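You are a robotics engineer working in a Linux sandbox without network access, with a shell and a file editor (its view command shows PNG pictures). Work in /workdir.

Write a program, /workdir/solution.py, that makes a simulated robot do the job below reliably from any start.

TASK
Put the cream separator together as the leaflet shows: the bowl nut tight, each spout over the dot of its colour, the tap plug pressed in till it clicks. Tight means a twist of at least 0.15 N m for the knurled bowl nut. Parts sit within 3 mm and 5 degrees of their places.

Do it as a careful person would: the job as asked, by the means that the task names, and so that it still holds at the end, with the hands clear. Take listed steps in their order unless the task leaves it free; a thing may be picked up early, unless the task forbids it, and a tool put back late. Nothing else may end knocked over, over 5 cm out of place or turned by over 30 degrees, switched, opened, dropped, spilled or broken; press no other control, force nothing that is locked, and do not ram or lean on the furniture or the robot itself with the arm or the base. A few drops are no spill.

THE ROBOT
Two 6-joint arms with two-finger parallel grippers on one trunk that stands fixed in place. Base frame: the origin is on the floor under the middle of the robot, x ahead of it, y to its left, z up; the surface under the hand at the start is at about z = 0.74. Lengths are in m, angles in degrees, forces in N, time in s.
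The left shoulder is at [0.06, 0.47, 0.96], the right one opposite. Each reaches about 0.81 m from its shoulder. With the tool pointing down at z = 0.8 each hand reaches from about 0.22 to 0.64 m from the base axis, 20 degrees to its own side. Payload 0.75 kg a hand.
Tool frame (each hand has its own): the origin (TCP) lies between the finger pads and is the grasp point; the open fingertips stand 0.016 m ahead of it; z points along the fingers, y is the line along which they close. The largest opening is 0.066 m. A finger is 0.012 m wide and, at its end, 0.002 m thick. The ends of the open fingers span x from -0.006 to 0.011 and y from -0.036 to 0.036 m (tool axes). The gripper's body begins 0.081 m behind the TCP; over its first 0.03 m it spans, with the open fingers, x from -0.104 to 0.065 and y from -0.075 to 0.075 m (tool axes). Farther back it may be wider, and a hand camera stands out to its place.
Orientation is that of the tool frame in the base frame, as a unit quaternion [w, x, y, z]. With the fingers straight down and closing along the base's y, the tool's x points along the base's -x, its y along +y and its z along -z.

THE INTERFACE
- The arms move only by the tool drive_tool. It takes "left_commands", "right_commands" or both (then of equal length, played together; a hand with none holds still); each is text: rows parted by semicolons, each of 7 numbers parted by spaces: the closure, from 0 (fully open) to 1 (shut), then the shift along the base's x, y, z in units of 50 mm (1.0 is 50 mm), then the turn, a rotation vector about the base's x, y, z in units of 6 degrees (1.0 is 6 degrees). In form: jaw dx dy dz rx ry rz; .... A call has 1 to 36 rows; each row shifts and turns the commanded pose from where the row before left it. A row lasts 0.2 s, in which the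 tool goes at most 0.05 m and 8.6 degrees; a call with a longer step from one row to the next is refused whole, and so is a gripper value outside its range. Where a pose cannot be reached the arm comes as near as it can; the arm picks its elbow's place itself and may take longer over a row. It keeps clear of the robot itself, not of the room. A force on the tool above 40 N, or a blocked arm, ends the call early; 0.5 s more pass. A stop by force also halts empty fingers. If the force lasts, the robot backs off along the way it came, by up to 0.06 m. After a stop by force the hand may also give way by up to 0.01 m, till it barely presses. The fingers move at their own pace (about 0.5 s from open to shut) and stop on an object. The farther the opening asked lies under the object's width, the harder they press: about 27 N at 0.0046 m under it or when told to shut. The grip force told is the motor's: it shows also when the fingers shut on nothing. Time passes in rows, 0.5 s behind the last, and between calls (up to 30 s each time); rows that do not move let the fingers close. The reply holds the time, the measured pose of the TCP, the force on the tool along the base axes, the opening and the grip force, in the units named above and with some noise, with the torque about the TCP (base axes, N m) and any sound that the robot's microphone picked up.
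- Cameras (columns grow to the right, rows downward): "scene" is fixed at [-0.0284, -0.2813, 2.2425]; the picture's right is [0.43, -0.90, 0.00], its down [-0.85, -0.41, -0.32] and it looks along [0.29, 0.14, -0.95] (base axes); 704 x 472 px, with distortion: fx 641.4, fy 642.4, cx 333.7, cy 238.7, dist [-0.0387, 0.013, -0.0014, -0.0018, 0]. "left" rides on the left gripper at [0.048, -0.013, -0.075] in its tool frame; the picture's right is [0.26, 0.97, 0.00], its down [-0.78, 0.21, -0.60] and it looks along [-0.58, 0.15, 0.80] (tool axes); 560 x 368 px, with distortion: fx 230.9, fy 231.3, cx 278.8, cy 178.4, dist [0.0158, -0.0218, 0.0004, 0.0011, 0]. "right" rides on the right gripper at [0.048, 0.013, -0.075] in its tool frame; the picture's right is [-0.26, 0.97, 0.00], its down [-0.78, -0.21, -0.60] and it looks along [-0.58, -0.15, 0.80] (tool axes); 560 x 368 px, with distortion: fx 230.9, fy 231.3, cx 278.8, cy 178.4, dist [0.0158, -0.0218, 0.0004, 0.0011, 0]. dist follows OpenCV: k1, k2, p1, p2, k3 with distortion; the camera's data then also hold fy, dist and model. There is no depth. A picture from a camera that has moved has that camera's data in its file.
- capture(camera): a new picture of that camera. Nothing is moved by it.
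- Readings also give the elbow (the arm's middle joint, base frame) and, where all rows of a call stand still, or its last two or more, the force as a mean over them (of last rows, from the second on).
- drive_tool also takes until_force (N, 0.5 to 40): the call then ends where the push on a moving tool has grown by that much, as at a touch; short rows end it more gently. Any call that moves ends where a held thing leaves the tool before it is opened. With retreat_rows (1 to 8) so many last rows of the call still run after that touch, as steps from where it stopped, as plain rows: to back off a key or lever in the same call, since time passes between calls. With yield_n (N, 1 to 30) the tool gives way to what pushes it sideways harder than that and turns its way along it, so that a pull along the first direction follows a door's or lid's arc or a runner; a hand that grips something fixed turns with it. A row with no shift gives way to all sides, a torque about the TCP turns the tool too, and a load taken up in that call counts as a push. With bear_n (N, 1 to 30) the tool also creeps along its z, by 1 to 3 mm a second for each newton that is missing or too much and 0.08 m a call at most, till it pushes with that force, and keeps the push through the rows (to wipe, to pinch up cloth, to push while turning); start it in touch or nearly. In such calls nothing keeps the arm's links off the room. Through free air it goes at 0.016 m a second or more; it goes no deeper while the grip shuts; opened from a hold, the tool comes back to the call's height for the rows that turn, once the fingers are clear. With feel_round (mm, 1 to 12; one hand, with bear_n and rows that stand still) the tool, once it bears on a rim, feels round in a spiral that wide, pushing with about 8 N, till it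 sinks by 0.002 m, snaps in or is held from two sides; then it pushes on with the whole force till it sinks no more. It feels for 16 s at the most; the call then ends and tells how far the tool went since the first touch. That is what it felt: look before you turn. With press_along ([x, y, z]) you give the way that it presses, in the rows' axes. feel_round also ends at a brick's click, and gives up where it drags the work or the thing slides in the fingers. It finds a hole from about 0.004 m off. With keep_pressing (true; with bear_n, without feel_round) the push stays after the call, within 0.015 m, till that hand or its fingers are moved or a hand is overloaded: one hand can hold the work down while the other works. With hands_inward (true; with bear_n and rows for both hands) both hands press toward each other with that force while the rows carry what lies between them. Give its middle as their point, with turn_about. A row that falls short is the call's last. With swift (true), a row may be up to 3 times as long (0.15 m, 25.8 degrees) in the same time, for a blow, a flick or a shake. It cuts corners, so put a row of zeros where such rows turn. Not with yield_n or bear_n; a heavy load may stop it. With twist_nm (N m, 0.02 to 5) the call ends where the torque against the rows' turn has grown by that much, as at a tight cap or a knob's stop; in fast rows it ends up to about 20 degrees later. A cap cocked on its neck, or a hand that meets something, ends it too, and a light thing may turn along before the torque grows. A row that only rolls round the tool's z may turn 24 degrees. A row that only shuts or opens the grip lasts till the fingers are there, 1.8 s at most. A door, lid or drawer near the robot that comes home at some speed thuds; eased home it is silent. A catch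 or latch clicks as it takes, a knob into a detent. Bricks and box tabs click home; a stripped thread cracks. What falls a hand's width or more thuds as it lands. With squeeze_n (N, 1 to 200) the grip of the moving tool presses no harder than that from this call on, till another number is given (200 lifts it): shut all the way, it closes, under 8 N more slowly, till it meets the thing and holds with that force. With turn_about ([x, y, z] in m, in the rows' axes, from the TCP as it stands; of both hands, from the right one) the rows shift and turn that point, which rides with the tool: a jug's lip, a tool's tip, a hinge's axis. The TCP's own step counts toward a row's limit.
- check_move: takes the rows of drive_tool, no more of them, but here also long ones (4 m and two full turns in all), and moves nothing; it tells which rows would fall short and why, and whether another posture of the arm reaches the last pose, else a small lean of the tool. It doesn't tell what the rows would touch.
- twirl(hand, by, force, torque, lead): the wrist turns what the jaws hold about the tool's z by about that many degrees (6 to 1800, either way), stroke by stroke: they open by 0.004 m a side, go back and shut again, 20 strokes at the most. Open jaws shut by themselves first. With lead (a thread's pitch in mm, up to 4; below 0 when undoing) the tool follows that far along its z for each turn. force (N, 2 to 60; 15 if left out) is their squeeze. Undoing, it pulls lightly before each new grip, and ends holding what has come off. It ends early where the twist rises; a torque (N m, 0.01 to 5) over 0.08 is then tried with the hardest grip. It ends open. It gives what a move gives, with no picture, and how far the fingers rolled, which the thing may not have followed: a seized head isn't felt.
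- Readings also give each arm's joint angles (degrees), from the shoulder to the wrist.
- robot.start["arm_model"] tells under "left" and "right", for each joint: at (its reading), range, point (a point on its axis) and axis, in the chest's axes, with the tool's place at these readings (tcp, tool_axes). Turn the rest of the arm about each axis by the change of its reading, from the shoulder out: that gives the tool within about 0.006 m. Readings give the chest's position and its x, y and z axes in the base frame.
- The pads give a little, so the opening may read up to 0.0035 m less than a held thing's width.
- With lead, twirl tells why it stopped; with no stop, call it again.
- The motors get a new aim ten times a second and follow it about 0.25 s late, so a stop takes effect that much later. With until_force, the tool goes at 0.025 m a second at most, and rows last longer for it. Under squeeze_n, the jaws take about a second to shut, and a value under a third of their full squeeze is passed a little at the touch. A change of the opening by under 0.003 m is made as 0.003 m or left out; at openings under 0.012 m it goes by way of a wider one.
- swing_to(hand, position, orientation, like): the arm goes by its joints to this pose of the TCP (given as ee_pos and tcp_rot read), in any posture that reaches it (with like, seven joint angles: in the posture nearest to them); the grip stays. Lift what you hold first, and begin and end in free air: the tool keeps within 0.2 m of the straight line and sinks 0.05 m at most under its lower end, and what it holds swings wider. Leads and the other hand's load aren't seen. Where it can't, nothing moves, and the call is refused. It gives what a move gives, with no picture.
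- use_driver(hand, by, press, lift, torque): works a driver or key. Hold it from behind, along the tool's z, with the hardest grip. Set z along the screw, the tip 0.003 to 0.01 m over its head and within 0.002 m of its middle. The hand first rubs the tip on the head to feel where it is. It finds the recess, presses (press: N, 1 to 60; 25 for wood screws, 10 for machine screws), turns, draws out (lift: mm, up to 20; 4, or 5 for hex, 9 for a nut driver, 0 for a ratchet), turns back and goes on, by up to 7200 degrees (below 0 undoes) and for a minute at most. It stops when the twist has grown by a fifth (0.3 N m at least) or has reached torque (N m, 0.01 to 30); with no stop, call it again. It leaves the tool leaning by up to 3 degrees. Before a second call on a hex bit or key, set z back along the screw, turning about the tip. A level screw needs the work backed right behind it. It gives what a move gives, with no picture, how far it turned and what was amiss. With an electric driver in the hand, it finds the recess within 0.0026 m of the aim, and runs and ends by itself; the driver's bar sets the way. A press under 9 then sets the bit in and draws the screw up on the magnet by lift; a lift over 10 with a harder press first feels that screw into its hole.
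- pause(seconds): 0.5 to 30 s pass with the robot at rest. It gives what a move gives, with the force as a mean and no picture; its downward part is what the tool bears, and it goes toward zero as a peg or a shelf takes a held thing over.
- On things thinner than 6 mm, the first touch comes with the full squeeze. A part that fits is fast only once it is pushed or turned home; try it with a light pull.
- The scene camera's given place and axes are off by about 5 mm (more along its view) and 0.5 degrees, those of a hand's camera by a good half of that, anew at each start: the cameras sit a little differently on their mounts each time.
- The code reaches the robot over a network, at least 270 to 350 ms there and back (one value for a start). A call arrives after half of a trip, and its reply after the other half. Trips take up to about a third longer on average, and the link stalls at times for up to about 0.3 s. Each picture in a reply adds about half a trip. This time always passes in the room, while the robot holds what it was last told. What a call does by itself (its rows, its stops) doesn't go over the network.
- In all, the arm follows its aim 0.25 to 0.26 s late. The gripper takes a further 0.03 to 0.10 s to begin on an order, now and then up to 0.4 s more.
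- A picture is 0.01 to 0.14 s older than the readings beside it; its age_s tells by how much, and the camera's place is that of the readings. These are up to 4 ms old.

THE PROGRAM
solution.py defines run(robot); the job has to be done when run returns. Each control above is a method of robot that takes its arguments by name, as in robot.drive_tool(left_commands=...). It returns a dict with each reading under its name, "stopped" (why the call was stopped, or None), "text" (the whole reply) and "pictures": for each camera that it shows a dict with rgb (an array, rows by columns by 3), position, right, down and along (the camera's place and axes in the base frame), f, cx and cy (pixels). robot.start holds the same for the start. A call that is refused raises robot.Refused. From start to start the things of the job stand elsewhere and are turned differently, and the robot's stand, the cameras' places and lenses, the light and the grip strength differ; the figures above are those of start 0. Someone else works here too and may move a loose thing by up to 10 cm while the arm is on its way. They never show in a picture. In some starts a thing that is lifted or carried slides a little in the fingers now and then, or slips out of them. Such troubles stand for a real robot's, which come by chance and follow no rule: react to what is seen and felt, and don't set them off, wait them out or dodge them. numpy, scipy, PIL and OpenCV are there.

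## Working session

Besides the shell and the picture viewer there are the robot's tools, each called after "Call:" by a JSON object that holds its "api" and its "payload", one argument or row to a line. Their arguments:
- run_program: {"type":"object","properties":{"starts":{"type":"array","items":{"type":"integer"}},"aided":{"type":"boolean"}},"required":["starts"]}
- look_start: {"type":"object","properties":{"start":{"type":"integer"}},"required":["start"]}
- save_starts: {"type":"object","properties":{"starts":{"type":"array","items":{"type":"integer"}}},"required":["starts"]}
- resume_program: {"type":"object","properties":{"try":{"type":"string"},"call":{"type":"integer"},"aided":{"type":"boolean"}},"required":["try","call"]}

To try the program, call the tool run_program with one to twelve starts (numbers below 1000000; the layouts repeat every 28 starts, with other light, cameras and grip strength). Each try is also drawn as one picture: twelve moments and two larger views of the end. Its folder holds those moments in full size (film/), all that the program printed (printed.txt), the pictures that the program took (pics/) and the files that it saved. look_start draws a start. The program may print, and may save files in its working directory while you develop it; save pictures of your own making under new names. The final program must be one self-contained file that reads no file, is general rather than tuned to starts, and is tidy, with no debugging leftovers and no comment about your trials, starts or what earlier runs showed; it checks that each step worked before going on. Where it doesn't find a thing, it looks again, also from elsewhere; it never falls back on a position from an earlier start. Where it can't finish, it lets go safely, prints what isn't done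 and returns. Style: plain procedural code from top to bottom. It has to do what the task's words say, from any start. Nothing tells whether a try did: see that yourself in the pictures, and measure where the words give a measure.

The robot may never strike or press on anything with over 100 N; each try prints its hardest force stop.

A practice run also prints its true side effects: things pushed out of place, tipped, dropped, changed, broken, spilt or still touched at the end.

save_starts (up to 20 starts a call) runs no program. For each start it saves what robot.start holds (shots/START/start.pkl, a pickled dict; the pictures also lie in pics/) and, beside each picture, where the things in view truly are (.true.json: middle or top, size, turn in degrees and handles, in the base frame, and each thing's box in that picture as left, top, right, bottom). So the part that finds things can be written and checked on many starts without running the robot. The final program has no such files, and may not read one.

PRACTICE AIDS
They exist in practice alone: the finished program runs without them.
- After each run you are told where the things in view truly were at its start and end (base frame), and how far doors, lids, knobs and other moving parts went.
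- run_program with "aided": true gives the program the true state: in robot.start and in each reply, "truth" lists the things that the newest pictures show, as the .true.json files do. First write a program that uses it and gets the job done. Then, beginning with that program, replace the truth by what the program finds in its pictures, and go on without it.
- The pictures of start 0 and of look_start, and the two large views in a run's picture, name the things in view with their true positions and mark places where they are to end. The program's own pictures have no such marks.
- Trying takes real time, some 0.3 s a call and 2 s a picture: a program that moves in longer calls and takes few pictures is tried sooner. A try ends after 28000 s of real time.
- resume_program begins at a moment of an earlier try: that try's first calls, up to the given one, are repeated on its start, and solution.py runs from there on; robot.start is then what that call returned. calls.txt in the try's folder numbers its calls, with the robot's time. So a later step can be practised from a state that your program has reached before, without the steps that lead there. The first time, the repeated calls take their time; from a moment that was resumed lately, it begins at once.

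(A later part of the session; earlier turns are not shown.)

```bash
cd /workdir; cat src/c_* src/d_* src/g_* src/h_* src/i_*
```

```text
# ---------------------------------------------------------------- the parts

def body(outline, place=None, rounded=False):
    """A solid of revolution: (radius, height) corners in mm, up the outside and down the inside."""
    return {'outline': np.reshape(outline, (-1, 2)) * MM, 'place': frame() if place is None else place, 'rounded': rounded}


def box(place, x, y, z):
    """A box by its ranges in mm along the axes of a place."""
    ranges = np.array([x, y, z]) * MM
    return invert(place @ frame(ranges.mean(1))), (ranges[:, 1] - ranges[:, 0]) / 2


def cup(height, inside):
    """A cup that stands with its foot lip in the chamfered rim of the one below."""
    return body([45, 0, 45, 7.8, 52, 7.8, 52, height, 47.3, height, 45.8, height - 1.5] + inside)


def pipe(height):
    return body([7, 56, 7, 117.5, 4.8, 117.5], frame(height * MM * UP, about_y(100.4 * DEG)))


DOTS = {'blue spout': np.array([-44, 62.5, 7.4]) * MM, 'yellow spout': np.array([-44, -62.5, 7.4]) * MM}
SHAPES = {
    'stand': [body([50.3, 7, 35.2, 20.3, 35.2, 61.3, 52, 75, 52, 96.8, 47.3, 96.8, 45.8, 95.3, 45.8, 75.7, 12.1, 75.7, 12.1, 88, 5, 88, 5, 111, 0, 111])],
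    'base': [body([35.2, 0, 35.2, 4.8, 28.1, 4.8, 28.1, 8.8, 13, 8.8, 13, 30.2, 8, 30.2, 8, 73, 4.6, 74.6, 4.6, 87, 0, 87])],
    'ring': [body([29.8, 0, 35, 0, 35, 4.8, 29.8, 4.8, 29.8, 0])],
    'disc': [body([29.7, 0, 29.7, 2.6, 13, 24.6, 8.45, 24.6])],
    'top disc': [body([29.7, 0, 29.7, 2.6, 11.7, 24, 11.7, 34.7, 8.4, 34.7])],
    'hood': [body([35.1, 0, 35.1, 28, 16, 54.1, 16, 66, 8.2, 66])],
    'nut': [body([14.55, 0, 14.55, 13, 5, 13])],
    'blue spout': [cup(58, [45.8, 39, 42, 39, 42, 45, 38.9, 45, 38.9, 36, 45.8, 36, 45.8, 8, 42.5, 8, 42.5, 0, 45, 0]), pipe(55.6)],
    'yellow spout': [cup(42, [45.8, 15, 25, 15, 25, 21, 21.8, 21, 21.8, 12, 42.5, 12, 42.5, 0, 45, 0]), pipe(31.6)],
    'chamber': [cup(46, [45.8, 11, 30, 11, 30, 17, 27.8, 17, 27.8, 11, 3.5, 11])],
    'float': [body([25, 0, 25, 10, 23, 12, 7, 12, 7, 24, 5, 26, 0, 26], rounded=True)],
    'tank': [body([45, 0, 45, 8, 52, 8, 80, 50, 80, 80, 76.3, 80, 76.3, 50.2, 47.9, 11.1, 10, 11.1, 10, 26, 5.8, 26])],
    'holder': [body([24, 0, 24, 4.6, 12, 4.6, 12, 20, 4.4, 20])],
    'plug': [body([0, 0, 4.4, 0, 4.4, 14, 7.6, 14, 7.6, 18.2, 5.05, 18.2, 5.05, 63.7, 11.7, 63.7, 11.7, 82, 0, 82])],
}

# The stand's plate, and what rises from it: column, bridge, crank and handle. Ranges in mm from the spindle.
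PLATE = (-72, 170), (-77, 77), (0, 7)
FITTINGS = [((90, 154), (-23, 23), (0, 126)), ((30, 90), (-20, 20), (0, 56)), ((113, 131), (-47, -23), (35, 112)), ((111, 133), (-100, -46), (33, 55))]

# The outline of a finger as its camera sees it, and two hulls round it: x, distance from the pad, z.
FINGER_EDGE = np.array([[-19.16, 5.12, -35.02], [-1.15, 0.15, 15.09], [8.54, 0.63, 16.58], [16.7, 19.3, -24.86]]) * MM
FINGERTIP = FINGER_EDGE[2] * [1, 0, 1]
FINGER_HULLS = [np.array([[-1.2, 0.1, 15.1], [8.5, 0.6, 16.6], [-30, 8.1, -65], [20.8, 28.6, -45.6], [-30, 33, -65]]) * MM,
                np.array([[16, 23, -36], [23, 32, -39], [35, 5, -59], [32, 18, -78], [-19, 31, -70], [-30, 8.1, -65]]) * MM]


# ---------------------------------------------------------------- what is known, as one Kalman filter

# An arm's errors: joint offsets, their wander with posture, sag, the camera's mount, the shoulder's place.
OFFSET, WANDER, SAG, MOUNT, ROOT = slice(0, 6), slice(6, 12), slice(12, 16), slice(16, 22), slice(22, 25)
ARM_SPREAD = np.r_[np.array([0.8, 0.8, 0.8, 2.5, 3, 3]) * DEG, np.array([0.08, 0.08, 0.1, 0.15, 0.15, 0.15]) * DEG,
                   np.full(4, 0.4 * DEG), np.full(3, 3 * MM), np.full(3, 0.2 * DEG), np.full(3, 1 * MM)]


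def new_slot(spread):
    old = STATE['P']
    STATE['P'] = np.pad(old, (0, len(spread)))
    STATE['P'][len(old):, len(old):] = np.diag(np.square(spread))
    return np.arange(len(old), len(old) + len(spread))


def spread_of(sideways, upward, tilt, yaw=0.0):
    return np.array([sideways * MM, sideways * MM, upward * MM, tilt * DEG, tilt * DEG, yaw * DEG])


def believe(name, T, spread, parent=None, kind=None):
    """Sets a thing's pose afresh, in the room or relative to a hand or to another thing."""
    if name not in THINGS:
        THINGS[name] = {'kind': kind or name, 'slot': new_slot(spread)}
    slot = THINGS[name]['slot']
    THINGS[name].update(T=T, parent=parent, lost=False)
    STATE['P'][slot] = 0
    STATE['P'][:, slot] = 0
    STATE['P'][np.ix_(slot, slot)] = np.diag(np.square(spread)) if np.ndim(spread) == 1 else spread


def known(name):
    return name in THINGS and not THINGS[name]['lost']


def joint_errors(hand, q):
    errors = ARMS[hand]['errors']
    return errors[OFFSET] + errors[WANDER] + np.r_[0, errors[SAG], 0] * gravity_levers(hand, q)


def tool_pose(hand, q=None):
    """Where the tool truly is at these readings."""
    q = ARMS[hand]['q'] if q is None else q
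    return shifted(forward(hand, q + joint_errors(hand, q)), ARMS[hand]['errors'][ROOT])


def readings_for(hand, T):
    """The joint readings at which the tool truly has this pose, or None."""
    true = inverse(hand, shifted(T, -ARMS[hand]['errors'][ROOT]))
    return None if true is None else true - joint_errors(hand, true - ARMS[hand]['errors'][OFFSET])


def camera_mount(hand):
    return nudged(ARMS[hand]['mount'], ARMS[hand]['errors'][MOUNT])


def camera_pose(view):
    return tool_pose(view['hand'], view['q']) @ camera_mount(view['hand'])


def pose_of(name, view=None):
    """The pose of a thing or a hand in the room, now or when the picture was taken."""
    if name is None:
        return frame()
    if name in ARMS:
        return tool_pose(name, view['q'] if view and view['hand'] == name else None)
    return pose_of(THINGS[name]['parent'], view) @ THINGS[name]['T']


def step_twists(R, centre):
    """Twists about the room's origin for shifts along the axes R and turns about them through a centre."""
    return np.block([[R, cross_matrix(centre) @ R], [np.zeros((3, 3)), R]])


def twists(name, view):
    """How each number in the filter moves a thing or a hand."""
    out = np.zeros((6, len(STATE['P'])))
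    if name in ARMS:
        q, slot = view['q'] if view['hand'] == name else ARMS[name]['q'], ARMS[name]['slot']
        _, axes, pivots = linkage(name, q + joint_errors(name, q))
        joints = np.hstack([np.cross(pivots, axes), axes]).T
        out[:, slot[OFFSET]] = out[:, slot[WANDER]] = joints
        out[:, slot[SAG]] = (joints * gravity_levers(name, q))[:, 1:5]
        out[:3, slot[ROOT]] = np.eye(3)
    elif name is not None:
        parent = THINGS[name]['parent']
        out = twists(parent, view)
        out[:, THINGS[name]['slot']] = step_twists(pose_of(parent, view)[:3, :3], pose_of(name, view)[:3, 3])
    return out


def predict(view, name):
    """The pose of a thing or a hand in the camera's frame, and how the filter's numbers nudge it."""
    hand, camera, T = view['hand'], camera_pose(view), pose_of(name, view)
    relative = twists(name, view) - twists(hand, view)
    relative[:, ARMS[hand]['slot'][MOUNT]] -= step_twists(tool_pose(hand, view['q'])[:3, :3], camera[:3, 3])
    return invert(camera) @ T, np.linalg.solve(step_twists(camera[:3, :3], T[:3, 3]), relative)


def correct(step):
    for arm in ARMS.values():
        arm['errors'] = arm['errors'] + step[arm['slot']]
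    for thing in THINGS.values():
        thing['T'] = nudged(thing['T'], step[thing['slot']])


def absorb(view, name, fit):
    """Updates the filter with a pose fitted in a picture."""
    P, H, total = STATE['P'], fit['information'], np.zeros(len(STATE['P']))
    for _ in range(3):
        T, A = predict(view, name)
        gain = P @ A.T @ np.linalg.inv(np.eye(6) + H @ A @ P @ A.T)
        step = gain @ (fit['pull'] + H @ (difference(fit['T'], T) + A @ total)) - total
        correct(step)
        total += step
        if np.abs(step).max() < 0.003:
            break
    P = P - gain @ H @ A @ P
    STATE['P'] = (P + P.T) / 2


def let_wander(hand, q):
    """The part of an arm's error that goes with its posture is forgotten as the arm moves."""
    arm = ARMS[hand]
    kept = np.exp(-np.linalg.norm(q - arm['seen_at']) / (50 * DEG) - 0.03)
    slot = arm['slot'][WANDER]
    arm['errors'][WANDER] *= kept
    STATE['P'][slot] *= kept
    STATE['P'][:, slot] *= kept
    STATE['P'][slot, slot] += (1 - kept ** 2) * ARM_SPREAD[WANDER] ** 2
    arm['seen_at'] = q


# ---------------------------------------------------------------- keeping clear

FIELD = 60

# Balls that fill a finger (x, distance from the pad, z, radius) and the rest of the hand (x, y, z, radius), in mm.
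FINGER_BALLS = np.array([[1, 1, 14, 1.5], [7, 1.5, 15, 1.5], [-3, 3, 3, 3.5], [8, 4, 3, 4.5], [-9, 7, -12, 6.5], [9, 9, -12, 8.5],
                         [-15, 10, -27, 9], [13, 14, -27, 12], [-21, 15, -43, 14], [17, 18, -43, 16], [-10, 18, -60, 19], [10, 18, -60, 19]]) * MM
HAND_BALLS = np.array([[x, y, -79, 21] for x in (-10, 10) for y in range(-60, 61, 24)] + [[36, 0, -84, 16], [54, -13, -79, 16], [54, 13, -79, 16],
                      [-78, 0, -114, 38], [-42, 0, -118, 26], [0, 0, -115, 38], [0, 0, -155, 38], [0, 0, -200, 45]]) * MM
FOREARM_BALLS = np.array([[0, 0, -behind, 46] for behind in range(0, 281, 40)]) * MM


def fixtures():
    """What stands up round the spindle: the stand's fittings, the leaflet, the jug and the wall."""
    if not known('stand'):
        return []
    stand = pose_of('stand')
    jug, wall = ((290, 430), (-560, -400), (0, 190)), ((440, 600), (-900, 900), (0, 900))
    return [box(stand, *ranges) for ranges in FITTINGS + [jug, wall]] + STATE['leaflet']


def furniture():
    """The fixtures with the robot's deck, the stand's plate and the rack."""
    plate = [box(pose_of('stand'), *PLATE)] if known('stand') else []
    return fixtures() + plate + STATE['rack'] + [box(frame(), (-300, 190), (-620, 620), (0, 835))]


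def distance_field(outline):
    """Distances from a solid of revolution on a 1 mm grid of radius and height."""
    corners = np.rint(np.r_[[[-0.002, outline[0, 1]]], outline, [[-0.002, outline[-1, 1]]]] / MM + [0, FIELD]).astype(np.int32)
    outside = np.ones(corners.max(0)[::-1] + FIELD, np.uint8)
    cv2.fillPoly(outside, [corners], 0)
    return (cv2.distanceTransform(outside, cv2.DIST_L2, 5) - cv2.distanceTransform(1 - outside, cv2.DIST_L2, 5)) * MM


FIELDS = {kind: [distance_field(solid['outline']) for solid in solids] for kind, solids in SHAPES.items()}


def gaps(poses, balls, skip=()):
    """For each pose of a set of balls, the least room between them and anything round about."""
    poses = np.asarray(poses)
    points = balls[:, :3] @ poses[:, :3, :3].transpose(0, 2, 1) + poses[:, None, :3, 3]
    low, high = points.min((0, 1)), points.max((0, 1))
    room = points[..., 2] - TABLE
    for back, half in furniture():
        beyond = np.abs(carry(back, points)) - half
        room = np.minimum(room, np.linalg.norm(np.maximum(beyond, 0), axis=-1) + np.minimum(beyond.max(-1), 0))
    for name, thing in THINGS.items():
        T = pose_of(name)
        far = np.linalg.norm(T[:3, 3] - np.clip(T[:3, 3], low, high)) > REACH[thing['kind']] + FIELD * MM
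        if name in skip or thing['lost'] or thing['parent'] in ARMS or far:
            continue
        for solid, field in zip(SHAPES[thing['kind']], FIELDS[thing['kind']]):
            x, y, z = np.moveaxis(carry(invert(T @ solid['place']), points) / MM, -1, 0)
            rows = np.clip(z + FIELD + 0.5, 0, field.shape[0] - 1).astype(int)
            columns = np.minimum(np.hypot(x, y) + 0.5, field.shape[1] - 1).astype(int)
            distance = field[rows, columns]
            room = np.minimum(room, np.where(distance < (FIELD - 3) * MM, distance, 1))
    return (room - balls[:, 3]).min(1)


def apart(poses, balls, other_poses, other_balls):
    """The least room between two sets of balls, for each pair of their poses."""
    mine = np.concatenate([carry(T, balls[:, :3]) for T in poses])
    room = [(cdist(mine, carry(T, other_balls[:, :3])) - other_balls[:, 3]).min(1) for T in other_poses]
    return (np.reshape(room, (len(other_poses), len(poses), -1)) - balls[:, 3]).min(2).T


def forearm_pose(hand, q):
    """A frame at the wrist whose z runs along the forearm, away from the elbow."""
    return frame(linkage(hand, q)[2][3], about_z(q[0]) @ about_y(q[1] + q[2]))


def arm_parts(hand, joints):
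    return ([tool_pose(hand, q) for q in joints], moving_balls(hand)), ([forearm_pose(hand, q) for q in joints], FOREARM_BALLS)


def arm_room(hand, joints):
    """The least room round the hand, its load and the forearm at each posture."""
    return np.min([gaps(*part) for part in arm_parts(hand, joints)], axis=0)


def arms_apart(hand, joints, other_joints):
    """The least room between one arm at each posture and the other at any of its postures."""
    pairs = itertools.product(arm_parts(hand, joints), arm_parts(other_hand(hand), other_joints))
    return np.min([apart(*mine, *theirs) for mine, theirs in pairs], axis=(0, 2))


def other_hand(hand):
    return 'left' if hand == 'right' else 'right'


def hand_balls(width):
    fingers = FINGER_BALLS + [0, width / 2, 0, 0]
    return np.r_[fingers, fingers * [1, -1, 1, 1], HAND_BALLS]


def thing_balls(kind, T):
    """Points all over a thing's surface."""
    angles, rings = np.arange(12) * np.pi / 6, []
    for solid in SHAPES[kind]:
        outline = np.r_[solid['outline'][:1] * [0.1, 1], solid['outline']]
        for a, b in zip(outline, outline[1:]):
            for r, z in np.linspace(a, b, int(np.hypot(*(b - a)) / 0.02) + 2)[1:]:
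                rings.append(carry(T @ solid['place'], np.c_[r * np.cos(angles), r * np.sin(angles), np.full(12, z)]))
    return np.pad(np.concatenate(rings), ((0, 0), (0, 1)))


def held_by(hand):
    return next((name for name, thing in THINGS.items() if thing['parent'] == hand), None)


def moving_balls(hand):
    """The hand with what it holds."""
    name, balls = held_by(hand), hand_balls(max(ARMS[hand]['width'], OPENING * (1 - ARMS[hand]['jaw'])))
    return balls if name is None else np.r_[balls, thing_balls(THINGS[name]['kind'], THINGS[name]['T'])]


def note_rack():
    """The board, pegs and bars that the discs and the ring lie on stay obstacles when those are gone."""
    names = [name for name in DISCS + ['top disc', 'ring'] if not THINGS[name]['lost']]
    places = np.array([pose_of(name)[:3, 3] * [1, 1, 0] + TABLE * UP for name in names])
    steps = (places[:, None] - places)[..., :2].reshape(-1, 2) @ [1, 1j]
    yaw = np.angle((steps[np.abs(np.abs(steps) - 0.09) < 0.015] ** 4).sum()) / 4
    STATE['rack'] = []
    for name, place in zip(names, places):
        place = frame(place, about_z(yaw))
        uprights = [((-20, -14), (-38, 38), (0, 18)), ((14, 20), (-38, 38), (0, 18))] if name == 'ring' else [((-8, 8), (-8, 8), (0, 46))]
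        STATE['rack'] += [box(place, *ranges) for ranges in uprights + [((-46, 46), (-46, 46), (0, 8))]]
< truncated lines 313-333 >
...ength > pace else 1)):
        q = readings_for(hand, nudged(start, part * step))
        if q is None or q[2] < JOINT_LOW[2] - 6 * DEG or np.abs(q - (path or [ARMS[hand]['q']])[-1]).max() > 40 * DEG:
            break
        path.append(q)
    return path


def move(hand, path, **options):
    demand(path, 'the arm cannot reach there')
    reply = follow(hand, path, **options)
    demand(not reply['stopped'], reply['stopped'])


def glide(hand, T, pace=0.012):
    move(hand, line(hand, T, pace))


def settle(hand, T, point, sideways, upward):
    """Corrects the hand till a point of it is that near its place, or as low as what lies under it allows."""
    for attempt in range(7):
        if ARMS[hand]['borne'] > 16:
            relax(hand)
            T = shifted(T, (tool_pose(hand)[2, 3] + 0.5 * MM - T[2, 3]) * UP)
        amiss = carry(T, point) - carry(tool_pose(hand), point)
        level = abs(amiss[2]) < upward * (1 + attempt / 6)
        if attempt == 6 or level and np.linalg.norm(amiss[:2]) < sideways * (1 + attempt / 6):
            return
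        glide(hand, shifted(T, -amiss[2] * UP) if level else T)


def bent_way(hand, end, bends):
    """The joints' way to a posture, bent near its start and near its end, and how much room it lacks at worst."""
    start, t = ARMS[hand]['q'], np.linspace(0, 1, 41)[:, None]
    path = start + (end - start) * t * t * (3 - 2 * t) + 3 * t * (1 - t) * ((1 - t) * bends[0] + t * bends[1])
    if (path < np.min([JOINT_LOW, start, end], 0) - DEG).any() or (path > np.max([JOINT_HIGH, start, end], 0) + DEG).any():
        return path, np.inf, bends
    gone = distances_along(hand, path)
    room = np.minimum(arm_room(hand, path), arms_apart(hand, path, [ARMS[other_hand(hand)]['q']]))
    wanted = np.minimum(np.minimum(room[0] + 0.25 * gone, room[-1] + 0.25 * (gone[-1] - gone)) - 4 * MM, 25 * MM)
    return path, (wanted - room).max(), bends


def arch(hand, end, trials=0):
    """A way to a posture that arches as high as the things on it call for; where that fails, other bends are tried."""
    best, chance = (None, np.inf, None), np.random.default_rng(0)
    for lift in np.array([0, 5, 10, 16, 24, 34, 46, 60]) * DEG:
        if best[1] > 0:
            best = min(best, bent_way(hand, end, np.array([[0, -lift, 0, 0, 0, 0]] * 2)), key=lambda way: way[1])
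    for _ in range(trials):
        if best[1] > 3 * MM:
            bends = 0.9 * best[2] + chance.normal(size=(2, 6)) * chance.uniform(2, 12) * DEG
            best = min(best, bent_way(hand, end, bends), key=lambda way: way[1])
    return best[:2]


def distances_along(hand, path):
    places = np.array([forward(hand, q)[:3, 3] for q in path])
    return np.r_[0, np.cumsum(np.linalg.norm(np.diff(places, axis=0), axis=1))]


def travel(hand, T):
    """Goes to a pose by the joints."""
    end = readings_for(hand, T)
    demand(end is not None, 'the arm cannot reach there')
    path, lacking = arch(hand, end, 300)
    record('travel', hand, lacking, 0)  #dbg
    demand(lacking < 20 * MM, 'there is no clear way')
    steps = np.maximum(np.diff(distances_along(hand, path)) / 0.03, np.abs(np.diff(path, axis=0)).max(1) / (5 * DEG))
    effort = np.r_[0, np.cumsum(steps + 1e-6)]
    parts = eased(int(effort[-1]) + 3) * effort[-1]
    move(hand, list(np.array([np.interp(parts, effort, joint) for joint in path.T]).T))


def set_jaw(hand, width, **options):
    arm = ARMS[hand]
    arm['jaw'] = float(np.clip(1 - width / OPENING, 0, 1))
    return send(hand, [arm['aim']] * 2, **options)


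def relax(hand):
    """Takes the motors' aims back to where the joints are, so that the hand no longer presses."""
    arm = ARMS[hand]
    arm['way'] = np.zeros(6)
    return send(hand, [arm['q'] + lead(hand, arm['q'], arm['way'])] * 2)


def press(hand, q, point, force, shift):
    """From the posture q, pushes down on a point with so many newtons and moves it sideways by a shift."""
    arm, J = ARMS[hand], jacobian(hand, q, point)
    torques = J[:3].T @ (-force * UP)
    bent = q + torques / STIFFNESS + np.linalg.solve(J, np.r_[shift, 0, 0, 0])
    way, arm['way'] = np.sign(torques) * (np.abs(torques) > 0.03 * force), np.zeros(6)
    full = bent + lead(hand, q, way)
    return send(hand, [(arm['aim'] + full) / 2, full, full, full, bent + lead(hand, q, arm['way'])])


def park(hand):
    home = frame([0.36, 0.45 * SIDE[hand], 1.03], leaning(0, 10 * DEG))
    if np.linalg.norm(tool_pose(hand)[:3, 3] - home[:3, 3]) > 0.08:
        travel(hand, home)


def make_way(hand, poses):
    """Takes the other arm back if it stands near these poses or the way to the first of them."""
    joints = [q for q in (readings_for(hand, T) for T in poses) if q is not None]
    other = other_hand(hand)
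    if joints and arms_apart(hand, joints + list(arch(hand, joints[0])[0][10:]), [ARMS[other]['q']]).min() < 0.022:
        park(other)


# ---------------------------------------------------------------- choosing grips

# Where a part is held (radius, height) and how far along the pads; the opening to come with, to hold and to let go, in mm;
# and how far the fingers may lean from the part's axis, in degrees. A part's later grips are makeshifts.
Grip = collections.namedtuple('Grip', 'radius height along opening width release tilts', defaults=[range(0, 66, 5)])
DISC_GRIPS = [Grip(0, 1.5, 10, 66, 59, 66), Grip(0, 1.5, 14.5, 66, 59, 66, range(0, 26, 5))]
GRIPS = {'base': [Grip(0, 52, 4, 46, 15.6, 30)], 'ring': [Grip(32.4, 6.5, 11.5, 17, 5.3, 12.8)],
         'disc': DISC_GRIPS, 'top disc': DISC_GRIPS, 'hood': [Grip(0, 62, 10, 58, 32.4, 46)], 'nut': [Grip(0, 8, 11, 52, 28.4, 42)],
         'blue spout': [Grip(48.9, 54, 11, 26, 6.2, 28)], 'yellow spout': [Grip(48.9, 41, -2.5, 26, 6.2, 28)],
         'chamber': [Grip(48.9, 45, -2.5, 26, 6.2, 28)], 'float': [Grip(0, 21, 10, 34, 13.8, 26, range(0, 41, 5)), Grip(0, 21, 10, 34, 13.8, 26, (45, 50, 55))],
         'tank': [Grip(78.1, 77, -4.5, 24, 3.8, 26)],
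         'plug': [Grip(0, 73, 9, 40, 23.4, 37, range(30, 151, 10)), Grip(0, 43, 12, 36, 10.1, 24, range(50, 151, 10)),
                  Grip(0, 16, 13, 36, 15.2, 27, range(40, 151, 10)), Grip(0, 73, 12.5, 35, 23.4, 35, range(20, 151, 10))]}
PAD_X = 3.3 * MM
TURNS = [frame(R=about_z(angle)) for angle in np.arange(0, 360, 15) * DEG]


def pad_point(grip):
    return np.array([PAD_X, 0, grip.along * MM])


def grip_pose(grip, tilt, side=1):
    """The tool's pose in a part's frame."""
    R = leaning(0, tilt * DEG)
    return frame(np.array([0, side * grip.radius, grip.height]) * MM - R @ pad_point(grip), R)


def backed(T, distance):
    return shifted(T, -distance * T[:3, 2])


def posture_cost(q):
    if not within_limits(q):
        return np.inf
    stretch = (0.29 / np.sin((q[2] - ELBOW_BEND) / 2)) ** 2
    q = q / DEG
    return stretch + (max(35 - q[4], 0) / 20) ** 2 + (q[3] / 130) ** 4 + (q[5] / 150) ** 4 + (q[4] / 125) ** 8


def visit_costs(hand, skip, poses, rise, width):
    """How awkward it is to come to each pose along the fingers and to go up from it."""
    costs, stops, forearms = np.zeros(len(poses)), [], []
    for index, T in enumerate(poses):
        joints = []
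        for stop in (T, backed(T, 0.05), shifted(T, rise * UP)):
            if costs[index] < np.inf:
                joints.append(readings_for(hand, stop) if T[2, 2] < 0.2 else None)
                costs[index] = max(costs[index], posture_cost(joints[-1]))
        if costs[index] < np.inf:
            stops += [T, backed(T, 0.02), backed(T, 0.05), shifted(T, rise / 2 * UP), shifted(T, rise * UP)]
            forearms.append(forearm_pose(hand, joints[0]))
    if stops:
        room = gaps(stops, hand_balls(width), skip).reshape(len(forearms), -1).min(1)
        room = np.minimum(room, gaps(forearms, FOREARM_BALLS, skip) - 10 * MM)
        costs[costs < np.inf] += np.where(room > -2 * MM, 2 * np.exp(-np.maximum(room, -0.01) / (4 * MM)), np.inf)
    return costs


def all_holds(kind):
    """Every way of holding a part, each with the tool's poses all round the part's axis."""
    holds = []
    for (rank, grip), hand in itertools.product(enumerate(GRIPS[kind]), SIDE):
        for tilt, sign, side in itertools.product(grip.tilts, (1, -1), (1, -1) if grip.radius else (1,)):
            extra = 1.5 * rank + (0 if kind == 'plug' else ((sign * tilt - 25) / 35) ** 2)
            holds.append({'hand': hand, 'grip': grip, 'poses': [way @ grip_pose(grip, sign * tilt, side) for way in TURNS],
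                          'costs': np.full(len(TURNS), extra), 'cost': extra})
            holds[-1]['tilt'] = sign * tilt  #dbg
    return holds


def with_costs(name, hold, role, poses, costs):
    """Adds a visit to a hold. A round part can be picked and placed from different sides, a spout cannot."""
    if name not in DOTS:
        return dict(hold, cost=hold['cost'] + costs.min(), **{role: poses[costs.argmin()]})
    costs = hold['costs'] + costs
    return dict(hold, costs=costs, cost=costs.min(), pick=poses[costs.argmin()], place=poses[costs.argmin()])


def picking(name, holds, start, limit=np.inf):
    """Those holds that can take a part from a pose. The plug swings round between the shutting jaws."""
    able = []
    for hold in (hold for hold in holds if hold['cost'] < limit):
        grip = hold['grip']
        skews = np.array([0] if name != 'plug' else [0, -20, 20, -40, 40, -55, 55] if grip.height < 60 else [0, -15, 15])
        swings = [frame(grip.height * MM * UP, turn(skew * DEG * start[2, :3])) @ frame(-grip.height * MM * UP) for skew in skews]
        poses = [swing @ T for swing in swings for T in hold['poses']]
        costs = visit_costs(hold['hand'], [] if len(skews) > 3 else [name], [start @ T for T in poses],
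                            0.005 if name == 'plug' else 0.05, grip.opening * MM)
        able.append(with_costs(name, hold, 'pick', poses, costs + np.repeat(skews / 35, len(TURNS)) ** 2))
    return sorted((hold for hold in able if hold['cost'] < limit), key=lambda hold: hold['cost'])


def placing(name, holds, goal, rise, limit=np.inf):
    """Those holds that can bring a part down to a goal from so high, the best first."""
    able = [with_costs(name, hold, 'place', hold['poses'],
                       visit_costs(hold['hand'], [name], [goal @ T for T in hold['poses']], rise, hold['grip'].release * MM))
            for hold in holds if hold['cost'] < limit]
    return sorted((hold for hold in able if hold['cost'] < limit), key=lambda hold: hold['cost'])


# ---------------------------------------------------------------- looking round

SURVEY = ((0.27, 0.13, -5), (0.39, 0.13, 0), (0.47, 0.15, 10), (0.5, 0.42, 0), (0.38, 0.42, 0), (0.27, 0.42, -5))
SEARCH_ORDER = ['stand', 'blue spout', 'yellow spout', 'ring', 'top disc', 'tank', 'chamber'] + DISCS + ['hood', 'base', 'float', 'nut', 'holder']


def coverage(view, spots):
    """Which places of a grid over the table lie well within a view."""
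    points = carry(invert(camera_pose(view)), spots.reshape(-1, 3))
    shown = np.linalg.norm(points, axis=1) < 0.42
    shown[shown] = uncovered(view, None, points[shown])
    return cv2.blur(shown.reshape(spots.shape[:2]).astype(np.float32), (3, 3)) ** 3


def search(name, views=()):
    """Looks for a thing from one place after another, each time where most shows of what is still unseen."""
    spots, views = table_grid(0.03, 0.01), list(views)
    chances = np.exp(-(np.linalg.norm(spots - pose_of(name)[:3, 3], axis=-1) / 0.13) ** 2) + 0.02
    for view in views:
        chances *= 1 - 0.8 * coverage(view, spots)
    lookouts = []
    for hand, x, y, azimuth in itertools.product(SIDE, (0.27, 0.38, 0.49, 0.58), (-0.05, 0.1, 0.25, 0.42), (-70, -10, 50)):
        for z in (1.0, 1.12):
            T = frame([x, y * SIDE[hand], z], leaning(azimuth * SIDE[hand] * DEG, 5 * DEG))
            q = readings_for(hand, T)
            if posture_cost(q) < 5 and arm_room(hand, [q])[0] > 0.03:
                lookouts.append((hand, T, coverage(blank_view(hand, q), spots)))
                break
    for _ in range(10):
        hand, T, shown = lookouts.pop(int(np.argmax([(chances * lookout[2]).sum() for lookout in lookouts])))
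        make_way(hand, [T])
        ARMS[hand]['jaw'] = 0.0
        travel(hand, T)
        views.append(photograph(hand))
        track_neighbours(views[-1])
        note('search', name, hand, T[:3, 3] / MM)  #dbg
        if find(views, name, 0.52, True):
            note('found', name, pose_of(name)[:3, 3] / MM)  #dbg
            return True
        chances *= 1 - 0.8 * shown
    return False


def find_dots(views):
    """Turns the stand's frame to where its two coloured dots show."""
    yaws, votes = np.arange(-180, 180, 0.25) * DEG, 0
    patch = np.array([[x, y, 0] for x in range(-9, 10, 2) for y in range(-9, 10, 2) if np.hypot(x, y) < 9.3]) * MM
    for view in witnesses(views, 'stand'):
        let_wander(view['hand'], view['q'])
        fit = fit_pose(view, 'stand')
        for name in DOTS if fit and fit['quality'] > 0.5 else ():
            points = np.concatenate([carry(fit['T'], (DOTS[name] + patch) @ about_z(yaw).T) for yaw in yaws])
            shares = pixel_values(tint_map(view, TINT[name]), project(view, points)).reshape(len(yaws), -1).mean(1)
            middles = carry(fit['T'], [about_z(yaw) @ DOTS[name] for yaw in yaws])
            votes += (shares * uncovered(view, 'stand', middles) * ~blocked('stand', fit['T'], middles)) ** 4
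    demand(np.max(votes) > 0.3, 'the dots are nowhere to be seen')
    note('dots', float(yaws[np.argmax(votes)] / DEG), float(np.max(votes)))  #dbg
    THINGS['stand']['T'] = THINGS['stand']['T'] @ frame(R=about_z(yaws[np.argmax(votes)]))


def find_all(views):
    """Finds first what is plain to see and then, where that leaves room, the rest."""
    for name in SEARCH_ORDER + ['plug']:
        believe(name, frame([0.43, 0, TABLE]), np.zeros(6), kind='disc' if name in DISCS else name)
        THINGS[name]['lost'] = True
    demand(find(views, 'stand', 0.45) or search('stand', views), 'the stand is nowhere to be seen')
    find_leaflet(views)
    for least, name in itertools.product((0.6, 0.5), SEARCH_ORDER):
        if not known(name):
            find(views, name, least)
            note('find', name, least, known(name), pose_of(name)[:3, 3] / MM)  #dbg


def survey():
    """Photographs the whole table with both hands and finds every part."""
    views = []
    for hand in ('right', 'left'):
        park(other_hand(hand))
        for x, y, tilt in SURVEY:
            travel(hand, frame([x, y * SIDE[hand], 1.0], leaning(0, tilt * DEG)))
            views.append(photograph(hand))
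    learn_table_colour(views)
    find_all(views)
    for name in SEARCH_ORDER:
        if not known(name) and name != 'holder':
            demand(search(name, views), 'the %s is nowhere to be seen' % name)
    find_dots(views)
    find_leaflet(views)
    note_rack()
    demand(find_plug(views) or search('plug', views), 'the plug is nowhere to be seen')
```

```bash
cd /workdir; cat dev/lib.py dev/dbg.py dev/mk.sh dev/n.sh dev/tr.py; ls tries | tail -30
```

```text
import sys, glob, json, types
sys.path.insert(0, '/workdir/dev')
from mont import mont
for _f in sorted(glob.glob('/workdir/src/*.py')):
    exec(compile(open(_f).read(), _f, 'exec'))
    if 'a_geo' in _f: exec(open('/workdir/dev/dbg.py').read())
def restore(snap):
    a, t, s = copy.deepcopy(snap); ARMS.clear(); ARMS.update(a); THINGS.clear(); THINGS.update(t); STATE.update(s); STATE['P'] = STATE['P'].astype(float)
def draw(view, fits, scale=2, gamma=0.7, text=None):
    im = cv2.resize((255 * (view['rgb'][..., ::-1] / 255.) ** gamma).astype(np.uint8), None, fx=scale, fy=scale, interpolation=cv2.INTER_CUBIC)
    for f in fits:
        if f:
            for u, g in zip(*f['drawn']): cv2.circle(im, tuple(int(x) for x in np.rint((u + .5) * scale - .5)), 1, (0, 255, 0) if g > 0.4 else (255, 0, 255), -1)
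    im = cv2.rotate(im, cv2.ROTATE_180)
    if text: cv2.putText(im, text, (6, 24), 0, 0.7, (0, 255, 255), 2)
    return im
KIND = {'bowl base': 'base', 'sealing ring': 'ring', 'cone disc': 'disc', 'brass top disc': 'top disc', 'bowl hood': 'hood', 'skim milk spout': 'blue spout', 'cream spout': 'yellow spout', 'float chamber': 'chamber', 'milk float': 'float', 'milk tank': 'tank', 'knurled bowl nut': 'nut', 'tap plug': 'plug', 'tap stand': 'holder'}
def load_log(run): return pickle.load(open((glob.glob('/workdir/runs/' + run.rstrip('*')) or glob.glob(f'/workdir/runs/{run}'))[0] + '/log.pkl', 'rb'))
def survey_views(L, n=12):
    P = [e for e in L if e[0] == 'picture'][:n]; restore(P[0][3]); V = []
    for e in P:
        for h in SIDE: ARMS[h]['q'] = e[3][0][h]['q']; ARMS[h]['width'] = e[3][0][h]['width']
        V.append(make_view(e[1], e[2]))
    return V
def overlay(view, names=None, scale=2, text=None, gamma=0.7):
    fits = []
    for name in names or THINGS:
        if THINGS[name]['lost']: continue
        T = predict(view, name)[0]
        if T[2, 3] < -0.1 or np.linalg.norm(T[:3, 3]) > 0.6: continue
        p, t = visible_edges(view, THINGS[name]['kind'], T); p = p[uncovered(view, name, carry(T, p))]
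        fits.append({'drawn': (project(view, carry(T, p)), np.ones(len(p)))})
    return draw(view, fits, scale, gamma, text)
def plot(xs, ys, cs=None, title='', size=(330, 220), ylim=None, ystep=0.5):
    im = np.full((size[1], size[0], 3), 255, np.uint8); xs = np.asarray(xs, float); ys = np.asarray(ys, float)
    lo, hi = ylim or (ys.min() - 1e-3, ys.max() + 1e-3)
    X = lambda x: int(30 + (x - xs.min()) / (np.ptp(xs) + 1e-9) * (size[0] - 36)); Y = lambda y: int(size[1] - 6 - (y - lo) / (hi - lo) * (size[1] - 26))
    for g in np.arange(np.ceil(lo / ystep) * ystep, hi, ystep):
        cv2.line(im, (30, Y(g)), (size[0], Y(g)), (220, 220, 220)); cv2.putText(im, '%g' % round(g, 3), (0, Y(g) + 3), 0, 0.35, (0, 0, 0))
    for i, (x, y) in enumerate(zip(xs, ys)): cv2.circle(im, (X(x), Y(y)), 2, (0, 0, 0) if cs is None else cs[i], -1)
    cv2.putText(im, title, (32, 13), 0, 0.45, (0, 0, 0)); return im
def at_call(L, call):
    """Restores the state at a picture and gives its view and truth."""
    e = [e for e in L if e[0] == 'picture' and e[5] == call][0]
    restore(e[3]); STATE.setdefault('heard', '')
    for a in ARMS.values(): a.setdefault('borne', 0)
    t = e[4]
    return make_view(e[1], e[2]), e[1], (t['things'] if isinstance(t, dict) else t)
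import pickle, time, copy
np.set_printoptions(precision=4, suppress=True, linewidth=200)
LOG = []
CALLS = [0]
def record(*entry): LOG.append(entry)
def snapshot(): return copy.deepcopy((ARMS, THINGS, {k: (v.astype(np.float32) if k == 'P' else v) for k, v in STATE.items() if k not in ('robot', 'reply', 'views')}))
def record_picture(hand, picture, truth=None): LOG.append(('picture', hand, picture, snapshot(), truth, CALLS[0]))
def _grip():
    import copyreg, types
    copyreg.pickle(Grip, lambda g: (types.SimpleNamespace, (), dict(g._asdict())))
def save_log():
    import copyreg, types
    copyreg.pickle(Grip, lambda g: (types.SimpleNamespace, (), dict(g._asdict())))
    try: pickle.dump(LOG, open('log.pkl', 'wb'))
    except Exception as e: print('log not saved', e)
def note(*words):
    text = ' '.join(('%.2f' % w if isinstance(w, float) else str(np.round(w, 1)) if isinstance(w, np.ndarray) else str(w)) for w in words)
    LOG.append(('note', CALLS[0], text, time.time(), STATE.get('reply', {}).get('time')))
def checkpoint(label): LOG.append(('checkpoint', label, CALLS[0], copy.deepcopy((ARMS, THINGS, {k: v for k, v in STATE.items() if k not in ('robot', 'reply', 'views')}))))
class Counted:
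    def __init__(self, robot): self.robot = robot
    def __getattr__(self, name):
        f = getattr(self.robot, name)
        if name in ('start', 'Refused'): return f
        def call(**k):
            CALLS[0] += 1
            return f(**k)
        return call
def load_checkpoint(robot, run, label):
    import glob
    e = [e for e in pickle.load(open(glob.glob('/workdir/runs/%s*' % run)[0] + '/log.pkl', 'rb')) if e[0] == 'checkpoint' and e[1] == label][-1]
    a, t, s = e[3]; ARMS.update(a); THINGS.update(t); STATE.update(s); STATE['robot'] = robot; CALLS[0] = e[2]
def truth_of(*names):
    e = [e for e in LOG if e[0] == 'picture'][-1][4] or []
    return [(t['name'][:10], t['centre'][:2], t['foot_top_z'], t['yaw'], t['tilt']) for t in (e['things'] if isinstance(e, dict) else e) if 'foot_top_z' in t and any(n in t['name'] for n in names)]
def brief(t):
    t = (t['things'] if isinstance(t, dict) else t) or []
    return {x['name']: (x['centre'][0], x['centre'][1], x['foot_top_z'][0], x['yaw'], x['tilt']) for x in t if 'foot_top_z' in x and (x['foot_top_z'][0] > 0.8 or 'plug' in x['name'])}
#!/bin/bash
# mk.sh "python expr for PARTS" ["RESUME tuple"] : dev build
cd /workdir; (sed '/^def run(robot)/,$d' src/z_run.py; echo "PARTS = $1"; echo "RESUME = ${2:-None}"; cat dev/xmain.py) > tmp/main.py; dev/build.sh tmp/main.py
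python - <<P
s=open('/workdir/solution.py').read(); a="for attempt in range(6):\n        try:"; assert a in s
open('/workdir/solution.py','w').write(s.replace(a,a.replace('6','${TRIES:-3}')))
P
#!/bin/bash
# n.sh RUN [from_call to_call] : notes without the survey
python /workdir/dev/notes.py $1 | grep -v '^[0-9]* find ' | awk -v a=${2:-0} -v b=${3:-99999} '$1=="=="||($1>=a&&$1<=b)' | sed 's/np.float64//g; s/  */ /g; s/\[ /[/g' | cut -c1-${W:-190}
# tr.py RUN from to hand keys : readings and truth per drive reply
import pickle, sys
import numpy as np
np.set_printoptions(precision=1, suppress=True, linewidth=200)
L = pickle.load(open('/workdir/runs/%s/log.pkl' % sys.argv[1], 'rb'))
a, b, hand = int(sys.argv[2]), int(sys.argv[3]), sys.argv[4]
keys = sys.argv[5].split(',')
for e in L:
    if e[0] == 'reply':
        r = e[1]
        if a <= r.get('call', -1) <= b:
            T = ['%s %.0f %.0f %.0f y%d t%d' % (k, *(1000 * np.array(t[:3])), t[3], t[4]) for k in keys for n, t in (r.get('true') or {}).items() if k in n]
            print(r['call'], np.array(r[hand + '_ee_pos']) * 1000, 'F', np.round(r[hand + '_contact_force']).astype(int), 'w%.0f' % (1000 * r[hand + '_gripper_width']), (r.get('stopped') or '')[:30], r.get('heard') or '', '|', '; '.join(T))ls: cannot access 'tries': No such file or directory
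```

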